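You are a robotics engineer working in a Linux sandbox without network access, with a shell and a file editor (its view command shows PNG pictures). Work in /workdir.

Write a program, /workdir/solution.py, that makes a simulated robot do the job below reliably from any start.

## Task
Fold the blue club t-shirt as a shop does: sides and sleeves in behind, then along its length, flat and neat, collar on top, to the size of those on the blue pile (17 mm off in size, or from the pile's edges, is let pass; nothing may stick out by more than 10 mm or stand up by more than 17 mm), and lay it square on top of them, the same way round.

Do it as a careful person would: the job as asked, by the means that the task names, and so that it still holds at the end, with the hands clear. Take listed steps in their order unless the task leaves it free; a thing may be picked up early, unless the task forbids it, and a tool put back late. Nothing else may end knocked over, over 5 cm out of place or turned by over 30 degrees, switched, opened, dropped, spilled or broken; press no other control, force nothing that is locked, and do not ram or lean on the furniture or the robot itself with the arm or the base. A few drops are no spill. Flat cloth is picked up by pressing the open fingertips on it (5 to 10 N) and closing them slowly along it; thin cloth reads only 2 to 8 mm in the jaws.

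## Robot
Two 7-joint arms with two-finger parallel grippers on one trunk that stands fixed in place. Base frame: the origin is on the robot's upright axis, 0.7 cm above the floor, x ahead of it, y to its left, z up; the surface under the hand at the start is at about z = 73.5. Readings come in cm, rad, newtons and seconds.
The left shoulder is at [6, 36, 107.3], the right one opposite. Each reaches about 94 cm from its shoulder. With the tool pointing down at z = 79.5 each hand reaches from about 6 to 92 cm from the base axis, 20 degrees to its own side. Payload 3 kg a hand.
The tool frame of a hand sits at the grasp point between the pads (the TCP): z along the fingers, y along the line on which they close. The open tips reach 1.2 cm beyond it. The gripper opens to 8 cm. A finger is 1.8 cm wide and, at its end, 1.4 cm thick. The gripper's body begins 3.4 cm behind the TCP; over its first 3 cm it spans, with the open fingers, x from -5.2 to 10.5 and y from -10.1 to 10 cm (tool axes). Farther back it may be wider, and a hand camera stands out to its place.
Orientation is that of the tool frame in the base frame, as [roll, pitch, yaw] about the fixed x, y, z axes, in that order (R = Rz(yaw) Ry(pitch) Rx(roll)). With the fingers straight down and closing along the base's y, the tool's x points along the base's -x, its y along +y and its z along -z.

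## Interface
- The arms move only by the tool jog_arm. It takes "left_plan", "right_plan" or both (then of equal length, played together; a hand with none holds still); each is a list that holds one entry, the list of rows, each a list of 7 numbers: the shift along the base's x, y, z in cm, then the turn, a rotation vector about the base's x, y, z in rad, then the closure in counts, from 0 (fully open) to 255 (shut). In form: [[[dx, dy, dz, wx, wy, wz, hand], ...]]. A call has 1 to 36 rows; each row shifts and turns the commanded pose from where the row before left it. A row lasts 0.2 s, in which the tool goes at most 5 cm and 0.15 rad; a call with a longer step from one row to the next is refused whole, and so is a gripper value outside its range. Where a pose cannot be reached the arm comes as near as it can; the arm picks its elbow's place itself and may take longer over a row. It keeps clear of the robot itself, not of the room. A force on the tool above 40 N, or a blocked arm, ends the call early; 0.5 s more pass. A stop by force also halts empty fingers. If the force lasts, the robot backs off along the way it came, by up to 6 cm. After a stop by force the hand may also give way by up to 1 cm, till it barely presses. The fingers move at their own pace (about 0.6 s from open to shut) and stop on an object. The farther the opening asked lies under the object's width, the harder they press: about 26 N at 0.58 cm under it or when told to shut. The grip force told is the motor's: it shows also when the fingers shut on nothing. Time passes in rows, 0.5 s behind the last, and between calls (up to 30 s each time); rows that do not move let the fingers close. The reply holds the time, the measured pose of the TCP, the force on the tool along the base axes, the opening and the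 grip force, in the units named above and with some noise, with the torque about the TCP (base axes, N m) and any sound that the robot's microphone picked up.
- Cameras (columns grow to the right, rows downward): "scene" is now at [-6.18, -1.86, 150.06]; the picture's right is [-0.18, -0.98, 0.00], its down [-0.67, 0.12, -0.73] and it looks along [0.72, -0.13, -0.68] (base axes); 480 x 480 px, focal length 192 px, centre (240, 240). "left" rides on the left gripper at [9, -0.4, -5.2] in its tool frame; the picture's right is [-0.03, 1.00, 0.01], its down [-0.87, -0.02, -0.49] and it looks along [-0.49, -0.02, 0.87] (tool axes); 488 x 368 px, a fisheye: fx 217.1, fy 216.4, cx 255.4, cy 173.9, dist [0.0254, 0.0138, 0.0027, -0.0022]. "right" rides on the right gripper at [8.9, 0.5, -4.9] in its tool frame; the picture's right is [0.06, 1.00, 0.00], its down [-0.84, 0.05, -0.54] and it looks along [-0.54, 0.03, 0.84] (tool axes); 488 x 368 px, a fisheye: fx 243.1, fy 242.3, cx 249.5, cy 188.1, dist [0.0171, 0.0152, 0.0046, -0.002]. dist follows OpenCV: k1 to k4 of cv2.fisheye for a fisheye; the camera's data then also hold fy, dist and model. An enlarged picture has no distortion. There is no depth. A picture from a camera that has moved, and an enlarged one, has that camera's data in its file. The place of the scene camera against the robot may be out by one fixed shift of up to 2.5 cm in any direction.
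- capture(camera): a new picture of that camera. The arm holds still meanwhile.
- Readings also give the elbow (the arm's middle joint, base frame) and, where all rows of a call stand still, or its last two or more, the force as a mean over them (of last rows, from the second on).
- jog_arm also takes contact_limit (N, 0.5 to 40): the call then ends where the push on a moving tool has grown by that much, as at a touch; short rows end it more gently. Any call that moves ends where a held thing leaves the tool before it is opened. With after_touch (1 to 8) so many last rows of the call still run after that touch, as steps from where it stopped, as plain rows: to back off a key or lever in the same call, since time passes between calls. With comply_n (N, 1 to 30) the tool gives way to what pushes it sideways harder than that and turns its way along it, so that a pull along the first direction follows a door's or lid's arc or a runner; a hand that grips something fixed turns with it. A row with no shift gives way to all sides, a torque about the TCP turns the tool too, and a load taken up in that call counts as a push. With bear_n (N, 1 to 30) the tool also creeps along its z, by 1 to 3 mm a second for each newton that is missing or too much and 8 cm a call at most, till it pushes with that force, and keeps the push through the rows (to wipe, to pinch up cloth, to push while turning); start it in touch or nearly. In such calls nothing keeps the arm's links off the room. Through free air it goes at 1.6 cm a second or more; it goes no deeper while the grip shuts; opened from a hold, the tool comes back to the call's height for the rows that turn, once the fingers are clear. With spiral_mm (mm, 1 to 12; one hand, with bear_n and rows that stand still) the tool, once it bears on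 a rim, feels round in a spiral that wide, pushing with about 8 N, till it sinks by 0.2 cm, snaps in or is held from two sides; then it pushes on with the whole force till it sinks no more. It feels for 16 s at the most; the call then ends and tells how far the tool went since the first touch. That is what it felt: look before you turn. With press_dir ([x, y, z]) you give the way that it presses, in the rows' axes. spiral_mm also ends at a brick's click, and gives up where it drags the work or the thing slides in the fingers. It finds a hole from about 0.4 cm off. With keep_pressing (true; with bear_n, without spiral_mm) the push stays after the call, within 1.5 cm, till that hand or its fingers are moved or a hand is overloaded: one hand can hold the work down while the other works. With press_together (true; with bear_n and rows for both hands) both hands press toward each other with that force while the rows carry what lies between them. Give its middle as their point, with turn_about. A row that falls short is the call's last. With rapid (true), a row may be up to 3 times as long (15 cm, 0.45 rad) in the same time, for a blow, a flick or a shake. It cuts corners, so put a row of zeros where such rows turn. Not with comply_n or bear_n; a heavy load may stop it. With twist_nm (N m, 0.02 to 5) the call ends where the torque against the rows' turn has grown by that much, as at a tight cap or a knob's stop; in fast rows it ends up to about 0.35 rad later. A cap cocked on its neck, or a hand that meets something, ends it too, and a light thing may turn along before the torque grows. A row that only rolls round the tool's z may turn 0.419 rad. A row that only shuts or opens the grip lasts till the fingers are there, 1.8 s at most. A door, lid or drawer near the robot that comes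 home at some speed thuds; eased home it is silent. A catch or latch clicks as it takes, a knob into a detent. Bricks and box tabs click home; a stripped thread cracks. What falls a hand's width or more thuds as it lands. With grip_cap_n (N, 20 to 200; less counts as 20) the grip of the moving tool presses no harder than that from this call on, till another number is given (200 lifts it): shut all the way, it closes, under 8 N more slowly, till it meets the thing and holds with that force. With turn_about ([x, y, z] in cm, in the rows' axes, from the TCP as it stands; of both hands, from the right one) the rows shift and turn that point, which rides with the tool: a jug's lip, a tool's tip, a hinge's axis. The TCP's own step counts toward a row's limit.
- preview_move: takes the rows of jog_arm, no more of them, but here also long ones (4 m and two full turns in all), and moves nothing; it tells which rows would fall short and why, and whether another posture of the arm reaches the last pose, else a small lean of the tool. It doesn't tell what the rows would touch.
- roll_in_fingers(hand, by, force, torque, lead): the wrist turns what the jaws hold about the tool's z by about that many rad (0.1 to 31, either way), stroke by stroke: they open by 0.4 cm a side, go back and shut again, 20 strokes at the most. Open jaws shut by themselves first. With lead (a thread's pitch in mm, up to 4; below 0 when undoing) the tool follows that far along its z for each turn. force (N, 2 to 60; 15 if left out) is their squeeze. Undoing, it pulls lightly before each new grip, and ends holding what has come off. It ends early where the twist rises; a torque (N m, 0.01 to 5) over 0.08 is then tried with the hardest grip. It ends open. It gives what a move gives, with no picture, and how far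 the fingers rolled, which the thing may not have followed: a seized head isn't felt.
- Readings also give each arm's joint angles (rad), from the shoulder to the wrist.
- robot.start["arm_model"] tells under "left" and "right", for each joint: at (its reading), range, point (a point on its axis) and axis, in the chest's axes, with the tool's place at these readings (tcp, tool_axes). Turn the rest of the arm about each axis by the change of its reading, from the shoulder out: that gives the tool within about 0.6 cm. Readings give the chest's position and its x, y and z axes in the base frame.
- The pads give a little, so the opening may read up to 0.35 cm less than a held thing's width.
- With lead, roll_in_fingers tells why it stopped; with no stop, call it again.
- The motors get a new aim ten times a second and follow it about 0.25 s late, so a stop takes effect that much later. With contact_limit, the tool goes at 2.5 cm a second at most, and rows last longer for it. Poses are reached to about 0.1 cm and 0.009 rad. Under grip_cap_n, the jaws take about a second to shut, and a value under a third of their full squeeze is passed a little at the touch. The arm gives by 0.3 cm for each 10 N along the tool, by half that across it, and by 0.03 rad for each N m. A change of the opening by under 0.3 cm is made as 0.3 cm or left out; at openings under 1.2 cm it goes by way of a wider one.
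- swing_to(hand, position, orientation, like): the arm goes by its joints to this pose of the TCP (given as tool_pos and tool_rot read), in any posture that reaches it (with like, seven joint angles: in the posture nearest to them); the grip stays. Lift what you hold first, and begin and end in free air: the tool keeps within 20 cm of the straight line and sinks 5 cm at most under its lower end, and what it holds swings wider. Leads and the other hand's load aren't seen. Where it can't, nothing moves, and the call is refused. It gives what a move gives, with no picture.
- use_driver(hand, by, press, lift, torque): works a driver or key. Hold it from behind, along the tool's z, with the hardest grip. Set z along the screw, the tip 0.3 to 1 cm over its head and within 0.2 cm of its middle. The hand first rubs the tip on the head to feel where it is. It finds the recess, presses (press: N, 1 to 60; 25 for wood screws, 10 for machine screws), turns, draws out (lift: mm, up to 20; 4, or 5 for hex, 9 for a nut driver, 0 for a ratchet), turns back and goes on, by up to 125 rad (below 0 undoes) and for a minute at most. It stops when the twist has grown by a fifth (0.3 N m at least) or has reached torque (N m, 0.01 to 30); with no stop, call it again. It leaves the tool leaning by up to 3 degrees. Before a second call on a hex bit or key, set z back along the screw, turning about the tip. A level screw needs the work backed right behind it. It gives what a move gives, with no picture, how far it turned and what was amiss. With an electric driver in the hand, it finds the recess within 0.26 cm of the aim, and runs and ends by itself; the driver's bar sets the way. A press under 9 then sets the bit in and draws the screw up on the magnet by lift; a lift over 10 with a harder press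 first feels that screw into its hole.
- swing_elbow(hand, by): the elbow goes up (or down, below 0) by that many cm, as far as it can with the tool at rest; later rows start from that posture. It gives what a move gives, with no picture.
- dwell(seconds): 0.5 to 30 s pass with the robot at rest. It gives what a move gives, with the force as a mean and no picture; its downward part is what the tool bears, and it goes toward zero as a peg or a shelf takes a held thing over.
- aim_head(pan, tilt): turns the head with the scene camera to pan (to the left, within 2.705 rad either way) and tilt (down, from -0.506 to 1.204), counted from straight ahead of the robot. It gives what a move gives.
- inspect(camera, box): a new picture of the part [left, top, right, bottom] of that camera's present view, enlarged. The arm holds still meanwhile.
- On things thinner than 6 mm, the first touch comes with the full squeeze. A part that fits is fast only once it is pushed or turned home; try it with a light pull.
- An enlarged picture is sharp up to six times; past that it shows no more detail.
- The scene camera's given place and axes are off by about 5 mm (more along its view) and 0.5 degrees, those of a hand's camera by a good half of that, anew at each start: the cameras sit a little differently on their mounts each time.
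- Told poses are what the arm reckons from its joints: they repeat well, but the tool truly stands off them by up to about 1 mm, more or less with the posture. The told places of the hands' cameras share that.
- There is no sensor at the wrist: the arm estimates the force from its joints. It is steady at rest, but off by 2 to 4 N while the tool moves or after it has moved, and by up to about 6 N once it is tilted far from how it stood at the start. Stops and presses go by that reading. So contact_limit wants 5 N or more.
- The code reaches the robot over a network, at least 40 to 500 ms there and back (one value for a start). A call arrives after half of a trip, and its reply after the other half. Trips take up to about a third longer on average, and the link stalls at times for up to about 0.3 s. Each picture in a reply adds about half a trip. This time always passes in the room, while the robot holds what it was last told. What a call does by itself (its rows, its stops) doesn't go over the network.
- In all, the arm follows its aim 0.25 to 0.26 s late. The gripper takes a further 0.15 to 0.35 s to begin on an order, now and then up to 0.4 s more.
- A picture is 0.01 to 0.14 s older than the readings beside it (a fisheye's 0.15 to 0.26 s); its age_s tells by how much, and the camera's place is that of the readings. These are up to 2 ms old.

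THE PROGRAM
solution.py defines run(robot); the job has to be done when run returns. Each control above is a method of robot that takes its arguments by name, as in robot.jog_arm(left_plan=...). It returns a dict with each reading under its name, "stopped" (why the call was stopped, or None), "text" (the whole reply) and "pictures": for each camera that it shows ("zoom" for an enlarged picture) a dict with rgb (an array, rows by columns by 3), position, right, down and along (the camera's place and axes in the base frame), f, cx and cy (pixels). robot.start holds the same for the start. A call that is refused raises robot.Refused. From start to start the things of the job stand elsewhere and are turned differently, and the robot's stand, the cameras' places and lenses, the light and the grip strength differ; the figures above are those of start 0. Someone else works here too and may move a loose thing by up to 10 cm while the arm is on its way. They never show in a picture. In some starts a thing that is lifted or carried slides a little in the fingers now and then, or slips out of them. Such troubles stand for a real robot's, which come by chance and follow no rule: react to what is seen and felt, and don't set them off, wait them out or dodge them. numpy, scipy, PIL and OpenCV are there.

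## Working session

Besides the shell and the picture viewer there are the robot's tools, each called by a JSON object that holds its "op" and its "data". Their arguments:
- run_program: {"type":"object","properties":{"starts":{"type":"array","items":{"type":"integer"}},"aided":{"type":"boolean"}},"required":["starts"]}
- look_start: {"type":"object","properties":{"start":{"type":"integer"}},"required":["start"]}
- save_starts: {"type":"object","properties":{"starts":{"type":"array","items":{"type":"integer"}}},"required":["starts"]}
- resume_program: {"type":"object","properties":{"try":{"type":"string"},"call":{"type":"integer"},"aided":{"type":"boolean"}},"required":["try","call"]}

Start 0 reads:
t: 0.0
left_tool_pos: [49.87, 24.23, 102.88]
left_tool_rot: [-3.141, 0.0, 3.142]
left_force: [0.0, 0.0, 0.0]
left_torque: [0.0, 0.0, 0.0]
left_gripper_width: 7.99
left_gripper_force: 0.1
left_joint angles: [0.126, -0.23, 0.134, 2.44, 0.038, 0.93, 0.232]
left_elbow: [6.6, 34.79, 139.91]
right_tool_pos: [62.94, -23.15, 109.02]
right_tool_rot: [-3.141, 0.0, -3.141]
right_force: [0.0, 0.0, 0.0]
right_torque: [0.0, 0.0, 0.0]
right_gripper_width: 7.99
right_gripper_force: 0.1
right_joint angles: [0.14, 0.094, 0.086, 1.901, -0.01, 1.147, 0.229]
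right_elbow: [17.0, -33.79, 137.99]
chest position: [0.0, 0.01, 107.31]
chest axes: [[1.0, -0.0003, 0.0], [0.0003, 1.0, 0.0], [0.0, 0.0, 1.0]]
head pan, tilt: [-0.18, 0.749]
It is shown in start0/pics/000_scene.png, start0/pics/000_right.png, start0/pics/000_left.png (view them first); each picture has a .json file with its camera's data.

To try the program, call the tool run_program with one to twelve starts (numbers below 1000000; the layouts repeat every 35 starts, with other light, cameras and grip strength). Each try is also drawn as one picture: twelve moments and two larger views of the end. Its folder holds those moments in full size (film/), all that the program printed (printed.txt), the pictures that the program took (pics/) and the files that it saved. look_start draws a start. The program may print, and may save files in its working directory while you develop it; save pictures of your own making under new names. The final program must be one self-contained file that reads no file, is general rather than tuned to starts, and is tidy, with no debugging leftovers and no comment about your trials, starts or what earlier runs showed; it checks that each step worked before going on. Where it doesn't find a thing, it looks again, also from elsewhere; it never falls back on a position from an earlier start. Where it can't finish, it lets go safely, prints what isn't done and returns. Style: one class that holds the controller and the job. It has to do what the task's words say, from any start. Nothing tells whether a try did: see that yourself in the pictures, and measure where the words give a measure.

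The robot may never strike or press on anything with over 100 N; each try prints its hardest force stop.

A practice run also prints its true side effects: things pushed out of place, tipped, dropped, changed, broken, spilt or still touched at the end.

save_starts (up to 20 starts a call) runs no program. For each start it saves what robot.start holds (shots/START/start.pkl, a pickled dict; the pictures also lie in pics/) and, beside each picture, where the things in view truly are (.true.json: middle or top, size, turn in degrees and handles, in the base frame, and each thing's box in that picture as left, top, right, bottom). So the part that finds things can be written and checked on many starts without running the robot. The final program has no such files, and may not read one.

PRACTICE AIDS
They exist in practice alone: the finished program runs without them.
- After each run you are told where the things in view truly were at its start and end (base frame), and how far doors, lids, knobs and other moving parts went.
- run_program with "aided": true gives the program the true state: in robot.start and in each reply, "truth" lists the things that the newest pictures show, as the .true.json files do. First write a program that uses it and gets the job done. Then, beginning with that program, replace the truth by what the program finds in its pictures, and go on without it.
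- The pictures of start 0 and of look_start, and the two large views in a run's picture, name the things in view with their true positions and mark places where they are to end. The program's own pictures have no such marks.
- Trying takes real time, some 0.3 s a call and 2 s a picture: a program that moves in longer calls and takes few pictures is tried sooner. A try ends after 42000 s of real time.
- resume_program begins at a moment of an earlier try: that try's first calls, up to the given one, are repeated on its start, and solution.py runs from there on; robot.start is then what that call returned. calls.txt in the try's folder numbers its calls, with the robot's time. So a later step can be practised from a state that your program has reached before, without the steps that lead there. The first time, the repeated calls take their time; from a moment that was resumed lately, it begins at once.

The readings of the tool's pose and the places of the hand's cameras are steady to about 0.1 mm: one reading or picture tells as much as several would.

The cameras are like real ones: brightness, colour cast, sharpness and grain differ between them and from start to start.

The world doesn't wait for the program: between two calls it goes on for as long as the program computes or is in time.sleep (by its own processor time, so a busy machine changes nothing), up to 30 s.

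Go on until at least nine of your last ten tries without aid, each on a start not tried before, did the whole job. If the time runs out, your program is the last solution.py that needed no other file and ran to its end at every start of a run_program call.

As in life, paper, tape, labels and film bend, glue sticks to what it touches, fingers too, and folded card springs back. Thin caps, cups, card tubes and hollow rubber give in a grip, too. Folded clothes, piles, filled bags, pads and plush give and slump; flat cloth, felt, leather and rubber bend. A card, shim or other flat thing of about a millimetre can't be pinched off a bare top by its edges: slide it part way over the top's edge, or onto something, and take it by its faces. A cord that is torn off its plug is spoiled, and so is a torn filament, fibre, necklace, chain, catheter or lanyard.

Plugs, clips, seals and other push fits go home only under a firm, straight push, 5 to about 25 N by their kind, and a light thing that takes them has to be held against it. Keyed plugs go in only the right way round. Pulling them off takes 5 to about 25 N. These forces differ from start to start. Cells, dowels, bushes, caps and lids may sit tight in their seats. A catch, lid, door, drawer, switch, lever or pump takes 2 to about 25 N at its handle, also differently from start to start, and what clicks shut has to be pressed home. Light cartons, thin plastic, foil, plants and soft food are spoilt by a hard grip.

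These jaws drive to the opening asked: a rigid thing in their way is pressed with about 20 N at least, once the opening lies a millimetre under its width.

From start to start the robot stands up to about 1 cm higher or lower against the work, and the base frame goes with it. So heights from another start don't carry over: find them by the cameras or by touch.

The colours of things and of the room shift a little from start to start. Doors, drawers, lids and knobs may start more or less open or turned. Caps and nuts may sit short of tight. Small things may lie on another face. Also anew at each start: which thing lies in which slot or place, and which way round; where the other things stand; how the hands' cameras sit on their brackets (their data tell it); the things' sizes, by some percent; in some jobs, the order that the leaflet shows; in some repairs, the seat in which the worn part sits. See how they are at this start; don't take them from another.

```bash
cd /workdir; ls -laR . | head -50; cat start0/pics/*.json; nproc; free -g
```

```text
.:
total 16
drwxr-xr-x  4 agent agent 4096 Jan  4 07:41 .
drwxr-xr-x 22 root  root  4096 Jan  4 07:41 ..
drwxr-xr-x  2 agent agent 4096 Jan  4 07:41 pics
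drwxr-xr-x  3 agent agent 4096 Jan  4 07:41 start0

./pics:
total 8
drwxr-xr-x 2 agent agent 4096 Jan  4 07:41 .
drwxr-xr-x 4 agent agent 4096 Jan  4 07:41 ..

./start0:
total 12
drwxr-xr-x 3 agent agent 4096 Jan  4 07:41 .
drwxr-xr-x 4 agent agent 4096 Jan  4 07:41 ..
drwxr-xr-x 2 agent agent 4096 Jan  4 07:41 pics

./start0/pics:
total 792
drwxr-xr-x 2 agent agent   4096 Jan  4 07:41 .
drwxr-xr-x 3 agent agent   4096 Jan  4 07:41 ..
-rw-r--r-- 1 agent agent    274 Jan  1  1970 000_left.json
-rw-r--r-- 1 agent agent 240177 Jan  1  1970 000_left.png
-rw-r--r-- 1 agent agent    267 Jan  1  1970 000_right.json
-rw-r--r-- 1 agent agent 228378 Jan  1  1970 000_right.png
-rw-r--r-- 1 agent agent    196 Jan  1  1970 000_scene.json
-rw-r--r-- 1 agent agent 316483 Jan  1  1970 000_scene.png
{"position": [40.93, 23.92, 108.15], "right": [0.0238, 0.9996, -0.0092], "down": [0.8702, -0.0161, 0.4924], "along": [0.4921, -0.0198, -0.8703], "f": 217.1, "cx": 255.4, "cy": 173.9, "fy": 216.4, "dist": [0.0254, 0.0138, 0.0027, -0.0022], "model": "fisheye", "age_s": 0.196}{"position": [54.05, -22.66, 113.9], "right": [-0.0635, 0.998, -0.0003], "down": [0.84, 0.0536, 0.54], "along": [0.5389, 0.0341, -0.8417], "f": 243.1, "cx": 249.5, "cy": 188.1, "fy": 242.3, "dist": [0.0171, 0.0152, 0.0046, -0.002], "model": "fisheye", "age_s": 0.232}{"position": [-6.18, -1.86, 150.06], "right": [-0.179, -0.9838, 0.0], "down": [-0.6695, 0.1218, -0.7327], "along": [0.7209, -0.1312, -0.6805], "f": 191.7, "cx": 240.0, "cy": 240.0, "age_s": 0.044}2
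               total        used        free      shared  buff/cache   available
Mem:               3           0           3           0           0           3
Swap:              0           0           0
```

View /workdir/start0/pics/000_scene.png

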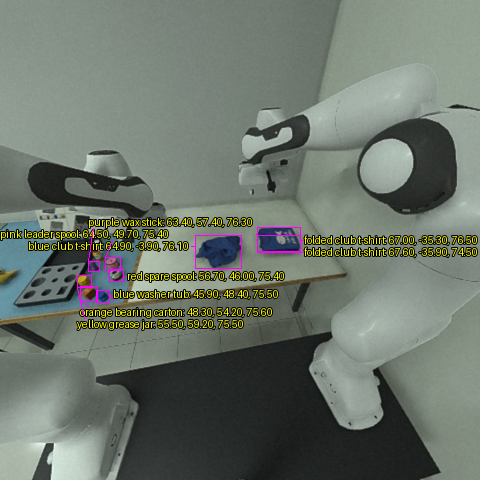

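View /workdir/start0/pics/000_right.png

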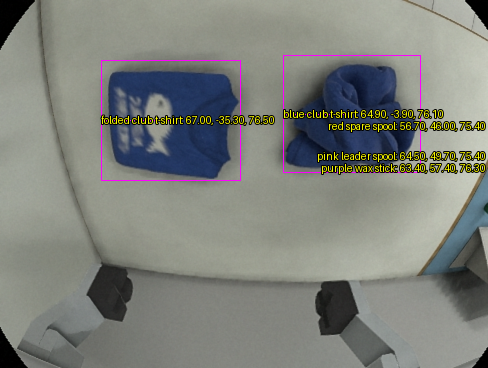

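View /workdir/start0/pics/000_left.png

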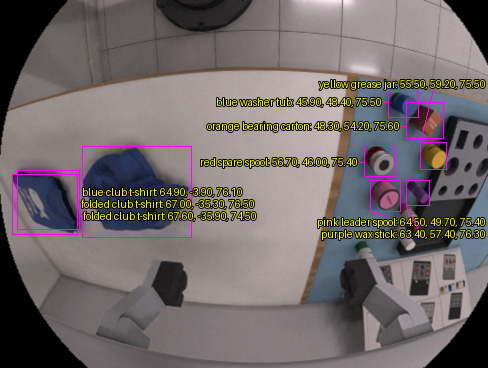

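{"op": "save_starts", "data": {"starts": [0,1,2,3,4,5,6,7,8,9,10,11,12,13,14,15,16,17,18,19]}}

```text
shots/0: start.pkl, pics/000_scene.true.json, pics/000_right.true.json, pics/000_left.true.json
shots/1: start.pkl, pics/000_scene.true.json, pics/000_right.true.json, pics/000_left.true.json
shots/2: start.pkl, pics/000_scene.true.json, pics/000_right.true.json, pics/000_left.true.json
shots/3: start.pkl, pics/000_scene.true.json, pics/000_right.true.json, pics/000_left.true.json
shots/4: start.pkl, pics/000_scene.true.json, pics/000_right.true.json, pics/000_left.true.json
shots/5: start.pkl, pics/000_scene.true.json, pics/000_right.true.json, pics/000_left.true.json
shots/6: start.pkl, pics/000_scene.true.json, pics/000_right.true.json, pics/000_left.true.json
shots/7: start.pkl, pics/000_scene.true.json, pics/000_right.true.json, pics/000_left.true.json
shots/8: start.pkl, pics/000_scene.true.json, pics/000_right.true.json, pics/000_left.true.json
shots/9: start.pkl, pics/000_scene.true.json, pics/000_right.true.json, pics/000_left.true.json
shots/10: start.pkl, pics/000_scene.true.json, pics/000_right.true.json, pics/000_left.true.json
shots/11: start.pkl, pics/000_scene.true.json, pics/000_right.true.json, pics/000_left.true.json
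shots/12: start.pkl, pics/000_scene.true.json, pics/000_right.true.json, pics/000_left.true.json
shots/13: start.pkl, pics/000_scene.true.json, pics/000_right.true.json, pics/000_left.true.json
shots/14: start.pkl, pics/000_scene.true.json, pics/000_right.true.json, pics/000_left.true.json
shots/15: start.pkl, pics/000_scene.true.json, pics/000_right.true.json, pics/000_left.true.json
shots/16: start.pkl, pics/000_scene.true.json, pics/000_right.true.json, pics/000_left.true.json
shots/17: start.pkl, pics/000_scene.true.json, pics/000_right.true.json, pics/000_left.true.json
shots/18: start.pkl, pics/000_scene.true.json, pics/000_right.true.json, pics/000_left.true.json
shots/19: start.pkl, pics/000_scene.true.json, pics/000_right.true.json, pics/000_left.true.json
```

{"op": "save_starts", "data": {"starts": [20,21,22,23,24,25,26,27,28,29,30,31,32,33,34]}}

```text
shots/20: start.pkl, pics/000_scene.true.json, pics/000_right.true.json, pics/000_left.true.json
shots/21: start.pkl, pics/000_scene.true.json, pics/000_right.true.json, pics/000_left.true.json
shots/22: start.pkl, pics/000_scene.true.json, pics/000_right.true.json, pics/000_left.true.json
shots/23: start.pkl, pics/000_scene.true.json, pics/000_right.true.json, pics/000_left.true.json
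shots/24: start.pkl, pics/000_scene.true.json, pics/000_right.true.json, pics/000_left.true.json
shots/25: start.pkl, pics/000_scene.true.json, pics/000_right.true.json, pics/000_left.true.json
shots/26: start.pkl, pics/000_scene.true.json, pics/000_right.true.json, pics/000_left.true.json
shots/27: start.pkl, pics/000_scene.true.json, pics/000_right.true.json, pics/000_left.true.json
shots/28: start.pkl, pics/000_scene.true.json, pics/000_right.true.json, pics/000_left.true.json
shots/29: start.pkl, pics/000_scene.true.json, pics/000_right.true.json, pics/000_left.true.json
shots/30: start.pkl, pics/000_scene.true.json, pics/000_right.true.json, pics/000_left.true.json
shots/31: start.pkl, pics/000_scene.true.json, pics/000_right.true.json, pics/000_left.true.json
shots/32: start.pkl, pics/000_scene.true.json, pics/000_right.true.json, pics/000_left.true.json
shots/33: start.pkl, pics/000_scene.true.json, pics/000_right.true.json, pics/000_left.true.json
shots/34: start.pkl, pics/000_scene.true.json, pics/000_right.true.json, pics/000_left.true.json
```

```bash
cd /workdir; ls shots/0 shots/0/pics; cat shots/0/pics/000_scene.true.json; echo; python3 -c "
import pickle
d=pickle.load(open('shots/0/start.pkl','rb'))
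for k,v in d.items():
    if k=='pictures':
        for c,p in v.items(): print(c,{a:(b if a!='rgb' else b.shape) for a,b in p.items()})
    else: print(k,v)
"; python3 --version; pip list 2>/dev/null; which gcc g++ cc clang
```

```text
shots/0:
pics
start.pkl

shots/0/pics:
000_left.json
000_left.png
000_left.true.json
000_right.json
000_right.png
000_right.true.json
000_scene.json
000_scene.png
000_scene.true.json
{"time_s": 0.0, "things": [{"name": "blue club t-shirt", "centre": [64.9, -3.9, 76.1], "corners": [[73.3, -14.4, 74.2], [69.9, 6.4, 74.3], [54.5, 1.2, 74.0], [57.6, -10.8, 76.6]], "top_z": 80.8, "own_corners": [[66.6, -4.9, 73.6], [64.1, 1.3, 73.6], [62.5, 5.2, 74.0], [70.4, -12.2, 73.6]], "lies_open": 0.24, "neck": [66.6, 7.4, 73.6], "box": [195, 235, 241, 268]}, {"name": "folded club t-shirt", "centre": [67.0, -35.3, 76.5], "corners": [[77.2, -27.4, 77.1], [58.7, -25.5, 77.0], [59.1, -45.9, 76.7], [73.0, -47.3, 76.7]], "top_z": 77.5, "box": [257, 227, 300, 251]}, {"name": "red spare spool", "centre": [56.7, 46.0, 75.4], "size": [4.3, 4.3, 3.8], "yaw": -76.0, "tilt": 0, "foot_top_z": [73.5, 77.3], "box": [109, 269, 123, 281]}, {"name": "blue washer tub", "centre": [45.9, 48.4, 75.5], "size": [3.2, 3.2, 4.0], "yaw": -52.0, "tilt": 0, "foot_top_z": [73.5, 77.5], "box": [96, 290, 109, 302]}, {"name": "folded club t-shirt", "centre": [67.6, -35.9, 74.5], "corners": [[78.0, -28.5, 75.1], [59.7, -25.8, 75.2], [59.2, -46.1, 74.8], [73.0, -48.1, 74.7]], "top_z": 75.5, "box": [257, 235, 300, 252]}, {"name": "pink leader spool", "centre": [64.5, 49.7, 75.4], "size": [5.0, 5.0, 3.8], "yaw": -142.0, "tilt": 0, "foot_top_z": [73.5, 77.3], "box": [105, 257, 120, 270]}, {"name": "orange bearing carton", "centre": [48.3, 54.2, 75.6], "size": [2.8, 4.0, 4.2], "yaw": -121.0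, "tilt": 0, "foot_top_z": [73.5, 77.7], "box": [80, 286, 97, 301]}, {"name": "purple wax stick", "centre": [63.4, 57.4, 76.3], "size": [2.2, 2.2, 5.6], "yaw": -141.0, "tilt": 0, "foot_top_z": [73.5, 79.1], "box": [88, 261, 99, 271]}, {"name": "yellow grease jar", "centre": [55.5, 59.2, 75.5], "size": [3.8, 3.8, 4.0], "yaw": -88.0, "tilt": 0, "foot_top_z": [73.5, 77.5], "box": [77, 275, 91, 287]}]}
stopped None
text t: 0.0
left_tool_pos: [49.87, 24.23, 102.88]
left_tool_rot: [-3.141, 0.0, 3.142]
left_force: [0.0, 0.0, 0.0]
left_torque: [0.0, 0.0, 0.0]
left_gripper_width: 7.99
left_gripper_force: 0.1
left_joint angles: [0.126, -0.23, 0.134, 2.44, 0.038, 0.93, 0.232]
left_elbow: [6.6, 34.79, 139.91]
right_tool_pos: [62.94, -23.15, 109.02]
right_tool_rot: [-3.141, 0.0, -3.141]
right_force: [0.0, 0.0, 0.0]
right_torque: [0.0, 0.0, 0.0]
right_gripper_width: 7.99
right_gripper_force: 0.1
right_joint angles: [0.14, 0.094, 0.086, 1.901, -0.01, 1.147, 0.229]
right_elbow: [17.0, -33.79, 137.99]
chest position: [0.0, 0.01, 107.31]
chest axes: [[1.0, -0.0003, 0.0], [0.0003, 1.0, 0.0], [0.0, 0.0, 1.0]]
head pan, tilt: [-0.18, 0.749]
t 0.0
left_tool_pos [49.87, 24.23, 102.88]
left_tool_rot [-3.141, 0.0, 3.142]
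left_force [0.0, 0.0, 0.0]
left_torque [0.0, 0.0, 0.0]
left_gripper_width 7.99
left_gripper_force 0.1
left_joint angles [0.126, -0.23, 0.134, 2.44, 0.038, 0.93, 0.232]
left_elbow [6.6, 34.79, 139.91]
right_tool_pos [62.94, -23.15, 109.02]
right_tool_rot [-3.141, 0.0, -3.141]
right_force [0.0, 0.0, 0.0]
right_torque [0.0, 0.0, 0.0]
right_gripper_width 7.99
right_gripper_force 0.1
right_joint angles [0.14, 0.094, 0.086, 1.901, -0.01, 1.147, 0.229]
right_elbow [17.0, -33.79, 137.99]
chest position [0.0, 0.01, 107.31]
chest axes [[1.0, -0.0003, 0.0], [0.0003, 1.0, 0.0], [0.0, 0.0, 1.0]]
head pan, tilt [-0.18, 0.749]
scene {'position': array([ -6.18,  -1.86, 150.06]), 'right': array([-0.179 , -0.9838,  0.    ]), 'down': array([-0.6695,  0.1218, -0.7327]), 'along': array([ 0.7209, -0.1312, -0.6805]), 'f': 191.7, 'cx': 240.0, 'cy': 240.0, 'age_s': 0.044, 'rgb': (480, 480, 3)}
right {'position': array([ 54.05, -22.66, 113.9 ]), 'right': array([-6.35e-02,  9.98e-01, -3.00e-04]), 'down': array([0.84  , 0.0536, 0.54  ]), 'along': array([ 0.5389,  0.0341, -0.8417]), 'f': 243.1, 'cx': 249.5, 'cy': 188.1, 'fy': 242.3, 'dist': array([ 0.0171,  0.0152,  0.0046, -0.002 ]), 'model': 'fisheye', 'age_s': 0.232, 'rgb': (368, 488, 3)}
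left {'position': array([ 40.93,  23.92, 108.15]), 'right': array([ 0.0238,  0.9996, -0.0092]), 'down': array([ 0.8702, -0.0161,  0.4924]), 'along': array([ 0.4921, -0.0198, -0.8703]), 'f': 217.1, 'cx': 255.4, 'cy': 173.9, 'fy': 216.4, 'dist': array([ 0.0254,  0.0138,  0.0027, -0.0022]), 'model': 'fisheye', 'age_s': 0.196, 'rgb': (368, 488, 3)}
arm_model {'left': {'at': [0.12531, -0.22969, 0.13387, 2.44032, 0.03787, 0.92939, 0.233], 'range': [[-2.86234, 2.86234], [-1.72788, 1.72788], [-2.86234, 2.86234], [0.10472, 3.03687], [-2.86234, 2.86234], [-0.57596, 3.12414], [-3.64774, 2.07694]], 'point': [[6.0, 36.0, 0.0], [6.0, 36.0, 0.0], [-1.14, 36.9, 30.77], [6.62, 34.81, 32.63], [41.29, 26.26, 16.26], [41.29, 26.26, 16.26], [49.85, 24.23, 5.56]], 'axis': [[0.0, 0.0, -1.0], [0.125, 0.9922, 0.0], [0.2259, -0.0285, -0.9737], [0.2528, 0.967, 0.0304], [-0.7796, 0.185, 0.5983], [0.231, 0.973, 0.0], [0.0, 0.0, 1.0]], 'slides': [False, False, False, False, False, False, False], 'tcp': [49.85, 24.23, -4.44], 'tool_axes': [[-1.0, 0.0001, 0.0], [0.0001, 1.0, 0.0], [0.0, 0.0, -1.0]]}, 'right': {'at': [0.1398, 0.0946, 0.08535, 1.90031, -0.0096, 1.14703, 0.22864], 'range': [[-2.86234, 2.86234], [-1.72788, 1.72788], [-2.86234, 2.86234], [0.10472, 3.03687], [-2.86234, 2.86234], [-0.57596, 3.12414], [-3.64774, 2.07694]], 'point': [[6.0, -36.0, 0.0], [6.0, -36.0, 0.0], [8.96, -35.58, 31.46], [16.96, -33.75, 30.68], [54.37, -25.12, 22.41], [54.37, -25.12, 22.41], [62.95, -23.13, 11.71]], 'axis': [[0.0, 0.0, 1.0], [-0.1394, 0.9902, 0.0], [0.0935, 0.0132, 0.9955], [-0.223, 0.9748, 0.0081], [0.8879, 0.2065, -0.4112], [-0.2269, 0.9739, -0.0008], [0.0002, -0.0007, -1.0]], 'slides': [False, False, False, False, False, False, False], 'tcp': [62.95, -23.14, 1.71], 'tool_axes': [[-1.0, -0.0002, -0.0002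], [-0.0002, 1.0, -0.0007], [0.0002, -0.0007, -1.0]]}}
Python 3.13.15which: no gcc in (/usr/local/sbin:/usr/local/bin:/usr/sbin:/usr/bin:/sbin:/bin)
which: no g++ in (/usr/local/sbin:/usr/local/bin:/usr/sbin:/usr/bin:/sbin:/bin)
which: no cc in (/usr/local/sbin:/usr/local/bin:/usr/sbin:/usr/bin:/sbin:/bin)
which: no clang in (/usr/local/sbin:/usr/local/bin:/usr/sbin:/usr/bin:/sbin:/bin)
```

```bash
cd /workdir; python3 -c "
import numpy, scipy, cv2, PIL
print(numpy.__version__, scipy.__version__, cv2.__version__, PIL.__version__)
import pkgutil
print([m.name for m in pkgutil.iter_modules() if 'site-packages' in str(m.module_finder)])
import json
for s in range(35):
    t=json.load(open(f'shots/{s}/pics/000_scene.true.json'))['things']
    print(s)
    for x in t:
        if 'shirt' in x['name']: print('   ',{k:v for k,v in x.items() if k not in('box',) and not (k=='corners' and 'blue' in x['name'])})
    print('    ',[ (x['name'],x['centre'][:2]) for x in t if 'shirt' not in x['name']][:3])
" | cut -c1-260 | head -80
python3 -c "
import pickle, numpy as np, cv2
for name,rng in (('a',range(0,12)),('b',range(12,24)),('c',range(23,35))):
    ims=[]
    for s in rng:
        d=pickle.load(open(f'shots/{s}/start.pkl','rb'))
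        im=d['pictures']['scene']['rgb'][140:380,:].copy()
        cv2.putText(im,str(s),(5,20),0,0.7,(255,255,0),2)
        ims.append(im)
    M=np.vstack([np.hstack(ims[i:i+3]) for i in range(0,12,3)])
    cv2.imwrite(f'/tmp/m_{name}.png',M[...,::-1])
"
```

```text
2.3.5 1.16.1 4.12.0 12.3.0
['OpenGL', 'PIL', 'absl', 'etils', 'fsspec', 'glfw', 'importlib_resources', 'mujoco', 'numpy', 'scipy', 'typing_extensions', 'zipp']
0
    {'name': 'blue club t-shirt', 'centre': [64.9, -3.9, 76.1], 'top_z': 80.8, 'own_corners': [[66.6, -4.9, 73.6], [64.1, 1.3, 73.6], [62.5, 5.2, 74.0], [70.4, -12.2, 73.6]], 'lies_open': 0.24, 'neck': [66.6, 7.4, 73.6]}
    {'name': 'folded club t-shirt', 'centre': [67.0, -35.3, 76.5], 'corners': [[77.2, -27.4, 77.1], [58.7, -25.5, 77.0], [59.1, -45.9, 76.7], [73.0, -47.3, 76.7]], 'top_z': 77.5}
    {'name': 'folded club t-shirt', 'centre': [67.6, -35.9, 74.5], 'corners': [[78.0, -28.5, 75.1], [59.7, -25.8, 75.2], [59.2, -46.1, 74.8], [73.0, -48.1, 74.7]], 'top_z': 75.5}
     [('red spare spool', [56.7, 46.0]), ('blue washer tub', [45.9, 48.4]), ('pink leader spool', [64.5, 49.7])]
1
    {'name': 'blue club t-shirt', 'centre': [63.2, -6.4, 77.7], 'top_z': 82.5, 'own_corners': [[64.7, -7.5, 75.3], [62.8, -1.1, 75.3], [61.6, 2.9, 75.7], [67.8, -15.1, 75.2]], 'lies_open': 0.24, 'neck': [65.9, 4.7, 75.3]}
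    {'name': 'folded club t-shirt', 'centre': [47.5, -40.4, 78.1], 'corners': [[59.4, -35.6, 78.7], [39.9, -29.5, 78.3], [34.1, -42.2, 78.3], [51.7, -52.6, 78.8]], 'top_z': 79.2}
    {'name': 'folded club t-shirt', 'centre': [46.7, -40.7, 76.1], 'corners': [[58.7, -36.5, 76.9], [39.7, -29.5, 76.4], [33.4, -41.9, 76.4], [50.3, -53.0, 76.8]], 'top_z': 77.1}
     [('pink leader spool', [66.8, 40.9]), ('red spare spool', [58.7, 40.7]), ('amber oil dropper', [68.1, 48.4])]
2
    {'name': 'blue club t-shirt', 'centre': [74.8, -7.4, 75.8], 'top_z': 80.5, 'own_corners': [[76.5, -8.2, 73.3], [73.5, -2.3, 73.3], [71.5, 1.5, 73.7], [80.9, -15.2, 73.3]], 'lies_open': 0.24, 'neck': [75.5, 4.0, 73.3]}
     [('blue washer tub', [50.0, 39.2]), ('pink leader spool', [64.7, 36.6]), ('red spare spool', [58.8, 41.6])]
3
    {'name': 'blue club t-shirt', 'centre': [47.4, 0.6, 77.7], 'top_z': 82.4, 'own_corners': [[49.2, 0.3, 75.2], [44.8, 5.3, 75.2], [41.9, 8.4, 75.6], [55.3, -5.3, 75.2]], 'lies_open': 0.24, 'neck': [45.0, 11.9, 75.2]}
    {'name': 'folded club t-shirt', 'centre': [49.3, -30.5, 78.1], 'corners': [[60.6, -36.6, 78.7], [54.8, -18.9, 78.6], [36.3, -27.7, 78.3], [40.7, -40.9, 78.3]], 'top_z': 79.1}
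    {'name': 'folded club t-shirt', 'centre': [48.9, -31.3, 76.1], 'corners': [[59.9, -37.9, 76.7], [54.9, -20.1, 76.8], [36.2, -27.8, 76.4], [39.9, -41.2, 76.3]], 'top_z': 77.1}
     [('green cleaner bottle', [55.8, 49.5]), ('pink leader spool', [48.0, 48.7]), ('white swab tube', [52.8, 57.5])]
4
    {'name': 'blue club t-shirt', 'centre': [53.7, 3.8, 77.6], 'top_z': 82.4, 'own_corners': [[55.5, 3.3, 75.2], [51.5, 8.6, 75.2], [48.8, 11.9, 75.6], [61.1, -2.7, 75.1]], 'lies_open': 0.24, 'neck': [52.2, 15.2, 75.2]}
    {'name': 'folded club t-shirt', 'centre': [59.4, -28.2, 78.0], 'corners': [[72.3, -28.2, 78.7], [58.8, -15.4, 78.6], [46.6, -31.8, 78.2], [56.8, -41.4, 78.2]], 'top_z': 79.1}
    {'name': 'folded club t-shirt', 'centre': [59.5, -29.0, 76.0], 'corners': [[72.3, -29.6, 76.7], [59.4, -16.3, 76.8], [46.6, -32.0, 76.3], [56.3, -42.0, 76.3]], 'top_z': 77.0}
     [('pink leader spool', [50.8, 48.3]), ('red spare spool', [33.3, 44.7]), ('green cleaner bottle', [61.2, 53.1])]
5
    {'name': 'blue club t-shirt', 'centre': [68.2, 0.5, 77.0], 'top_z': 81.7, 'own_corners': [[69.6, -0.8, 74.5], [68.8, 5.8, 74.5], [68.2, 10.0, 74.9], [71.3, -8.8, 74.5]], 'lies_open': 0.24, 'neck': [72.8, 11.1, 74.5]}
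    {'name': 'folded club t-shirt', 'centre': [68.6, -34.6, 77.4], 'corners': [[80.4, -29.5, 77.9], [60.8, -23.9, 77.6], [55.3, -36.7, 77.6], [73.1, -46.6, 78.0]], 'top_z': 78.4}
    {'name': 'folded club t-shirt', 'centre': [67.9, -34.9, 75.4], 'corners': [[79.8, -30.4, 76.1], [60.6, -23.9, 75.7], [54.6, -36.4, 75.6], [71.8, -47.1, 76.0]], 'top_z': 76.4}
     [('blue washer tub', [58.9, 45.2]), ('red spare spool', [64.5, 48.3]), ('pink leader spool', [73.0, 45.7])]
6
    {'name': 'blue club t-shirt', 'centre': [62.7, 4.8, 77.5], 'top_z': 82.3, 'own_corners': [[64.4, 3.9, 75.1], [61.6, 10.0, 75.1], [59.7, 13.7, 75.5], [68.6, -3.1, 75.1]], 'lies_open': 0.24, 'neck': [63.7, 16.2, 75.1]}
    {'name': 'folded club t-shirt', 'centre': [65.0, -30.8, 78.0], 'corners': [[77.5, -27.7, 78.5], [58.9, -19.0, 78.2], [51.6, -30.9, 78.1], [67.6, -43.4, 78.6]], 'top_z': 79.0}
    {'name': 'folded club t-shirt', 'centre': [64.2, -31.1, 75.9], 'corners': [[77.3, -32.1, 76.5], [58.7, -19.0, 76.3], [50.8, -30.5, 76.2], [66.2, -43.7, 76.6]], 'top_z': 77.0}
     [('red spare spool', [53.2, 49.0]), ('blue washer tub', [42.6, 49.3])]
7
    {'name': 'blue club t-shirt', 'centre': [59.1, -12.7, 76.4], 'top_z': 81.2, 'own_corners': [[60.8, -13.5, 74.0], [57.8, -7.5, 74.0], [55.9, -3.8, 74.4], [65.2, -20.5, 73.9]], 'lies_open': 0.24, 'neck': [59.8, -1.2, 74.0]}
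    {'name': 'folded club t-shirt', 'centre': [49.3, -43.8, 76.8], 'corners': [[58.8, -52.5, 77.5], [57.6, -34.0, 77.4], [37.5, -37.7, 77.0], [38.4, -51.6, 77.0]], 'top_z': 77.9}
    {'name': 'folded club t-shirt', 'centre': [48.8, -44.4, 74.8], 'corners': [[57.8, -53.6, 75.5], [57.4, -35.1, 75.6], [37.4, -37.8, 75.1], [37.6, -51.8, 75.1]], 'top_z': 75.8}
     [('green cleaner bottle', [77.6, 36.2]), ('pink leader spool', [65.9, 41.3]), ('blue washer tub', [50.0, 40.5])]
8
    {'name': 'blue club t-shirt', 'centre': [67.6, 1.5, 77.2], 'top_z': 82.0, 'own_corners': [[69.2, 0.4, 74.7], [67.3, 6.8, 74.8], [66.0, 10.8, 75.2], [72.3, -7.2, 74.7]], 'lies_open': 0.24, 'neck': [70.3, 12.7, 74.8]}
    {'name': 'folded club t-shirt', 'centre': [66.7, -35.8, 77.6], 'corners': [[78.8, -40.2, 78.3], [70.5, -23.5, 78.2], [53.5, -34.8, 77.8], [59.7, -47.2, 77.8]], 'top_z': 78.7}
    {'name': 'folded club t-shirt', 'centre': [66.5, -36.5, 75.6], 'corners': [[78.3, -41.5, 76.3], [70.8, -24.6, 76.4], [53.3, -34.9, 75.9], [59.0, -47.6, 75.9]], 'top_z': 76.6}
     [('blue washer tub', [51.7, 39.2]), ('red spare spool', [58.4, 44.2]), ('pink leader spool', [72.9, 41.0])]
9
    {'name': 'blue club t-shirt', 'centre': [53.8, 5.7, 76.2], 'top_z': 80.9, 'own_corners': [[55.4, 4.7, 73.7], [53.2, 11.0, 73.8], [51.8, 15.0, 74.2], [58.7, -2.8, 73.7]], 'lies_open': 0.24, 'neck': [56.0, 17.0, 73.8]}
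    {'name': 'folded club t-shirt', 'centre': [53.5, -30.0, 76.6], 'corners': [[65.0, -35.7, 77.3], [58.6, -18.2, 77.2], [40.4, -27.5, 76.8], [45.2, -40.6, 76.8]], 'top_z': 77.7}
    {'name': 'folded club t-shirt', 'centre': [53.2, -30.8, 74.6], 'corners': [[64.3, -37.0, 75.3], [58.8, -19.3, 75.4], [40.3, -27.7, 74.9], [44.5, -40.9, 74.8]], 'top_z': 75.6}
     [('pink leader spool', [63.7, 42.5]), ('green cleaner bottle', [75.0, 43.2]), ('red spare spool', [51.4, 44.7])]
10
    {'name': 'blue club t-shirt', 'centre': [64.6, -6.9, 76.8], 'top_z': 81.5, 'own_corners': [[66.5, -6.6, 74.3], [60.6, -3.5, 74.3], [56.8, -1.6, 74.7], [74.1, -9.7, 74.3]], 'lies_open': 0.24, 'neck': [58.5, 2.8, 74.4]}
    {'name': 'folded club t-shirt', 'centre': [68.4, -42.3, 77.2], 'corners': [[76.9, -32.7, 77.7], [56.8, -35.9, 77.4], [57.3, -49.9, 77.4], [77.6, -51.3, 77.8]], 'top_z': 78.2}
    {'name': 'folded club t-shirt', 'centre': [67.9, -42.9, 75.2], 'corners': [[76.7, -33.8, 75.9], [56.6, -36.1, 75.5], [56.5, -50.0, 75.4], [76.6, -52.3, 75.9]], 'top_z': 76.2}
     [('green cleaner bottle', [62.2, 38.6]), ('pink leader spool', [49.2, 35.0]), ('blue washer tub', [42.0, 30.0])]
11
    {'name': 'blue club t-shirt', 'centre': [54.6, -17.0, 77.8], 'top_z': 82.5, 'own_corners': [[56.4, -17.3, 75.3], [52.0, -12.3, 75.3], [49.1, -9.2, 75.7], [62.5, -22.8, 75.3]], 'lies_open': 0.24, 'neck': [52.2, -5.7, 75.3]}
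    {'name': 'folded club t-shirt', 'centre': [56.0, -48.3, 78.2], 'corners': [[66.9, -41.4, 78.7], [46.6, -39.0, 78.4], [43.3, -52.6, 78.4], [62.4, -59.5, 78.8]], 'top_z': 79.2}
    {'name': 'folded club t-shirt', 'centre': [55.3, -48.8, 76.2], 'corners': [[66.4, -42.4, 76.9], [46.4, -39.1, 76.5], [42.5, -52.4, 76.4], [61.2, -60.2, 76.8]], 'top_z': 77.2}
     [('red spare spool', [44.3, 33.1]), ('pink leader spool', [55.5, 36.3]), ('blue washer tub', [36.1, 27.9])]
12
    {'name': 'blue club t-shirt', 'centre': [55.8, -2.8, 76.2], 'top_z': 81.0, 'own_corners': [[57.6, -3.4, 73.8], [54.0, 2.2, 73.8], [51.6, 5.7, 74.2], [62.7, -9.9, 73.8]], 'lies_open': 0.24, 'neck': [55.3, 8.7, 73.8]}
    {'name': 'folded club t-shirt', 'centre': [46.1, -32.5, 76.7], 'corners': [[56.0, -40.7, 77.3], [53.7, -22.2, 77.2], [33.9, -27.1, 76.9], [35.6, -41.0, 76.8]], 'top_z': 77.7}
    {'name': 'folded club t-shirt', 'centre': [45.6, -33.2, 74.6], 'corners': [[55.1, -41.7, 75.3], [53.6, -23.3, 75.4], [33.7, -27.3, 75.0], [34.8, -41.1, 74.9]], 'top_z': 75.7}
     [('green cleaner bottle', [58.1, 49.7]), ('pink leader spool', [47.9, 47.5]), ('white swab tube', [56.6, 56.0])]
13
    {'name': 'blue club t-shirt', 'centre': [59.8, 6.5, 77.0], 'top_z': 81.8, 'own_corners': [[61.0, 5.0, 74.6], [60.8, 11.7, 74.6], [60.7, 15.9, 75.0], [62.0, -3.2, 74.6]], 'lies_open': 0.24, 'neck': [65.3, 16.5, 74.6]}
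    {'name': 'folded club t-shirt', 'centre': [59.2, -43.0, 77.5], 'corners': [[70.4, -36.6, 78.0], [50.2, -33.2, 77.7], [46.2, -46.5, 77.6], [64.9, -54.5, 78.1]], 'top_z': 78.5}
    {'name': 'folded club t-shirt', 'centre': [58.5, -43.4, 75.4], 'corners': [[71.3, -41.0, 76.0], [50.0, -33.2, 75.8], [45.4, -46.3, 75.7], [63.7, -55.1, 76.1]], 'top_z': 76.5}
     [('green cleaner bottle', [71.6, 43.2]), ('red spare spool', [53.0, 46.7]), ('pink leader spool', [64.5, 51.1])]
14
    {'name': 'blue club t-shirt', 'centre': [61.8, 6.1, 76.0], 'top_z': 80.7, 'own_corners': [[63.3, 4.9, 73.5], [62.0, 11.4, 73.5], [61.1, 15.5, 73.9], [65.6, -3.0, 73.5]], 'lies_open': 0.24, 'neck': [65.6, 16.9, 73.5]}
    {'name': 'folded club t-shirt', 'centre': [62.3, -27.9, 76.4], 'corners': [[74.9, -25.7, 76.9], [57.2, -15.6, 76.6], [48.9, -26.8, 76.6], [63.9, -40.6, 77.0]], 'top_z': 77.4}
    {'name': 'folded club t-shirt', 'centre': [61.5, -28.0, 74.4], 'corners': [[74.1, -26.4, 75.1], [57.0, -15.6, 74.7], [48.2, -26.4, 74.6], [62.4, -40.8, 75.0]], 'top_z': 75.4}
     [('red spare spool', [41.8, 52.2]), ('pink leader spool', [49.4, 53.9]), ('green cleaner bottle', [63.5, 54.2])]
15
    {'name': 'blue club t-shirt', 'centre': [57.1, -1.8, 77.1], 'top_z': 81.8, 'own_corners': [[58.8, -2.7, 74.6], [56.4, 3.5, 74.6], [54.8, 7.4, 75.0], [62.4, -10.1, 74.6]], 'lies_open': 0.24, 'neck': [59.0, 9.6, 74.6]}
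    {'name': 'folded club t-shirt', 'centre': [69.3, -31.5, 77.5], 'corners': [[81.7, -28.2, 78.0], [63.2, -19.7, 77.7], [55.9, -31.5, 77.7], [71.9, -44.0, 78.1]], 'top_z': 78.5}
    {'name': 'folded club t-shirt', 'centre': [68.5, -31.7, 75.5], 'corners': [[81.0, -29.0, 76.2], [63.0, -19.7, 75.8], [55.1, -31.2, 75.7], [70.5, -44.3, 76.1]], 'top_z': 76.5}
     [('pink leader spool', [54.3, 46.6]), ('green cleaner bottle', [68.9, 49.1]), ('blue washer tub', [37.7, 45.9])]
```

View /tmp/m_a.png

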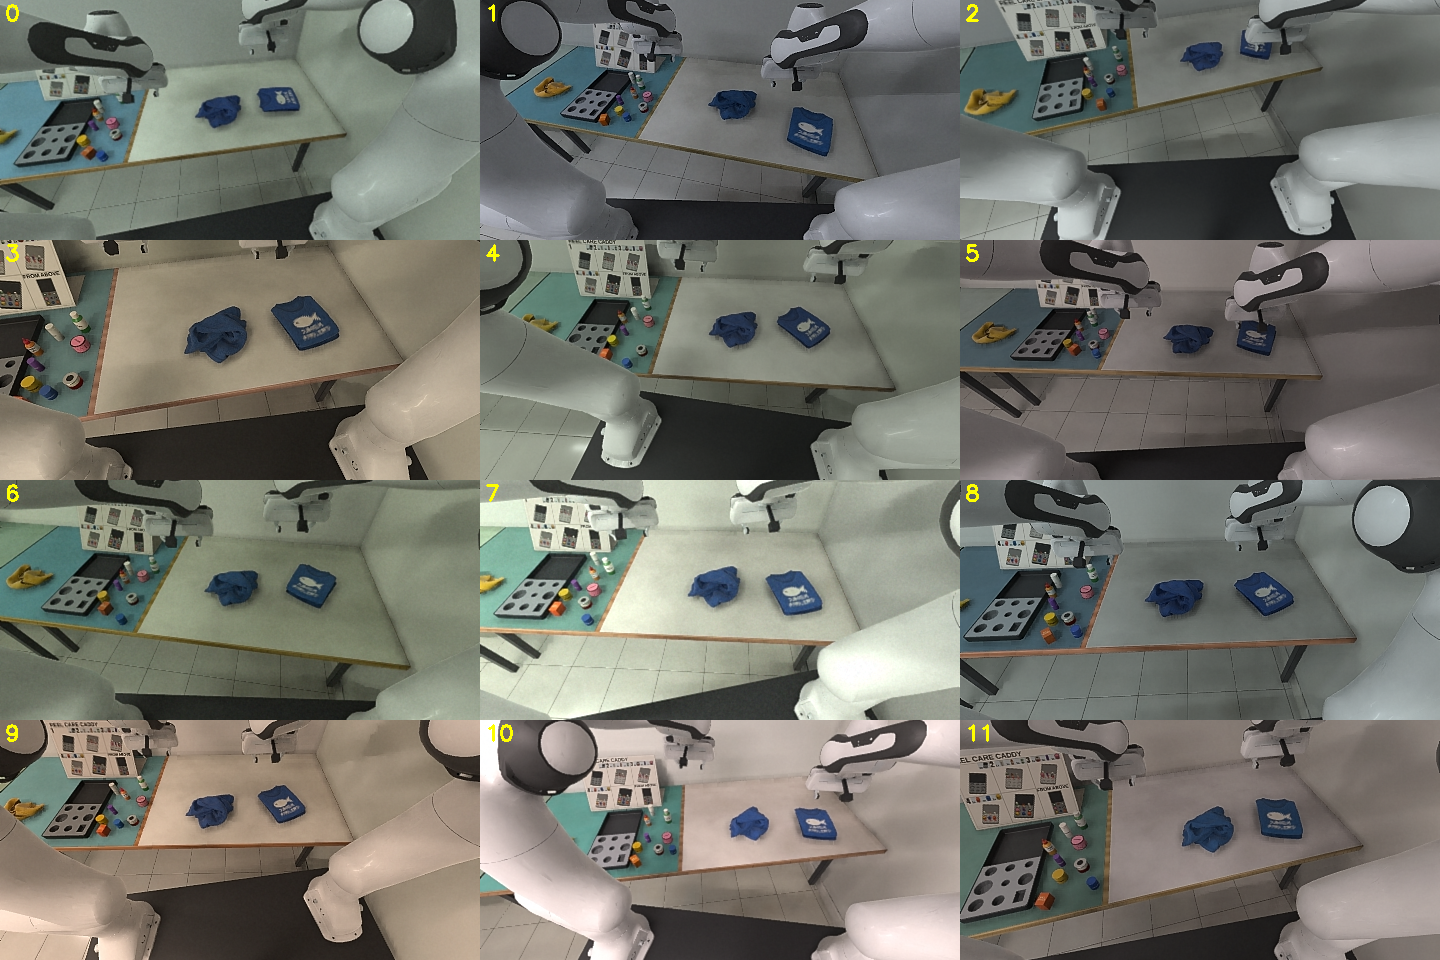

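```bash
cd /workdir; python3 -c "
import json, numpy as np, pickle
for s in range(35):
    T={}
    pile=[]
    for c in ('scene','left','right'):
        for x in json.load(open(f'shots/{s}/pics/000_{c}.true.json'))['things']:
            if x['name'].startswith('folded'): pile.append(x)
            else: T[x['name']]=x
    sh=T['blue club t-shirt']; oc=np.array(sh['own_corners']); c=np.array(sh['centre']); n=np.array(sh['neck'])
    d=oc[2]-oc[3]; a=np.arctan2(d[1],d[0])
    R=np.array([[np.cos(a),np.sin(a)],[-np.sin(a),np.cos(a)]])
    p=max(pile,key=lambda x:x['top_z'])
    st=pickle.load(open(f'shots/{s}/start.pkl','rb'))
    P=st['pictures']
    print(s,c,round(np.degrees(a)),sh['lies_open'],np.round((oc[:,:2]-c[:2])@R.T,1).tolist(),np.round(R@(n-c)[:2],1),'pile',p['centre'],p['top_z'], 'f',P['scene']['f'],P['scene']['rgb'].shape[:2],P['left']['f'],P['right']['f'],P['left']['rgb'].shape[:2],P['left'].get('model'))
"
```

```text
0 [64.9 -3.9 76.1] 114 0.24 [[-1.6, -1.1], [5.1, -1.4], [9.3, -1.6], [-9.8, -1.6]] [ 9.6 -6.2] pile [67.0, -35.3, 76.5] 77.5 f 191.7 (480, 480) 217.1 243.1 (368, 488) fisheye
1 [63.2 -6.4 77.7] 109 0.24 [[-1.5, -1.1], [5.1, -1.3], [9.3, -1.5], [-9.7, -1.5]] [ 9.6 -6.2] pile [47.5, -40.4, 78.1] 79.2 f 188.0 (480, 480) 240.6 241.4 (368, 488) fisheyeTraceback (most recent call last):
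  File "<string>", line 13, in <module>
    p=max(pile,key=lambda x:x['top_z'])
ValueError: max() iterable argument is empty
```

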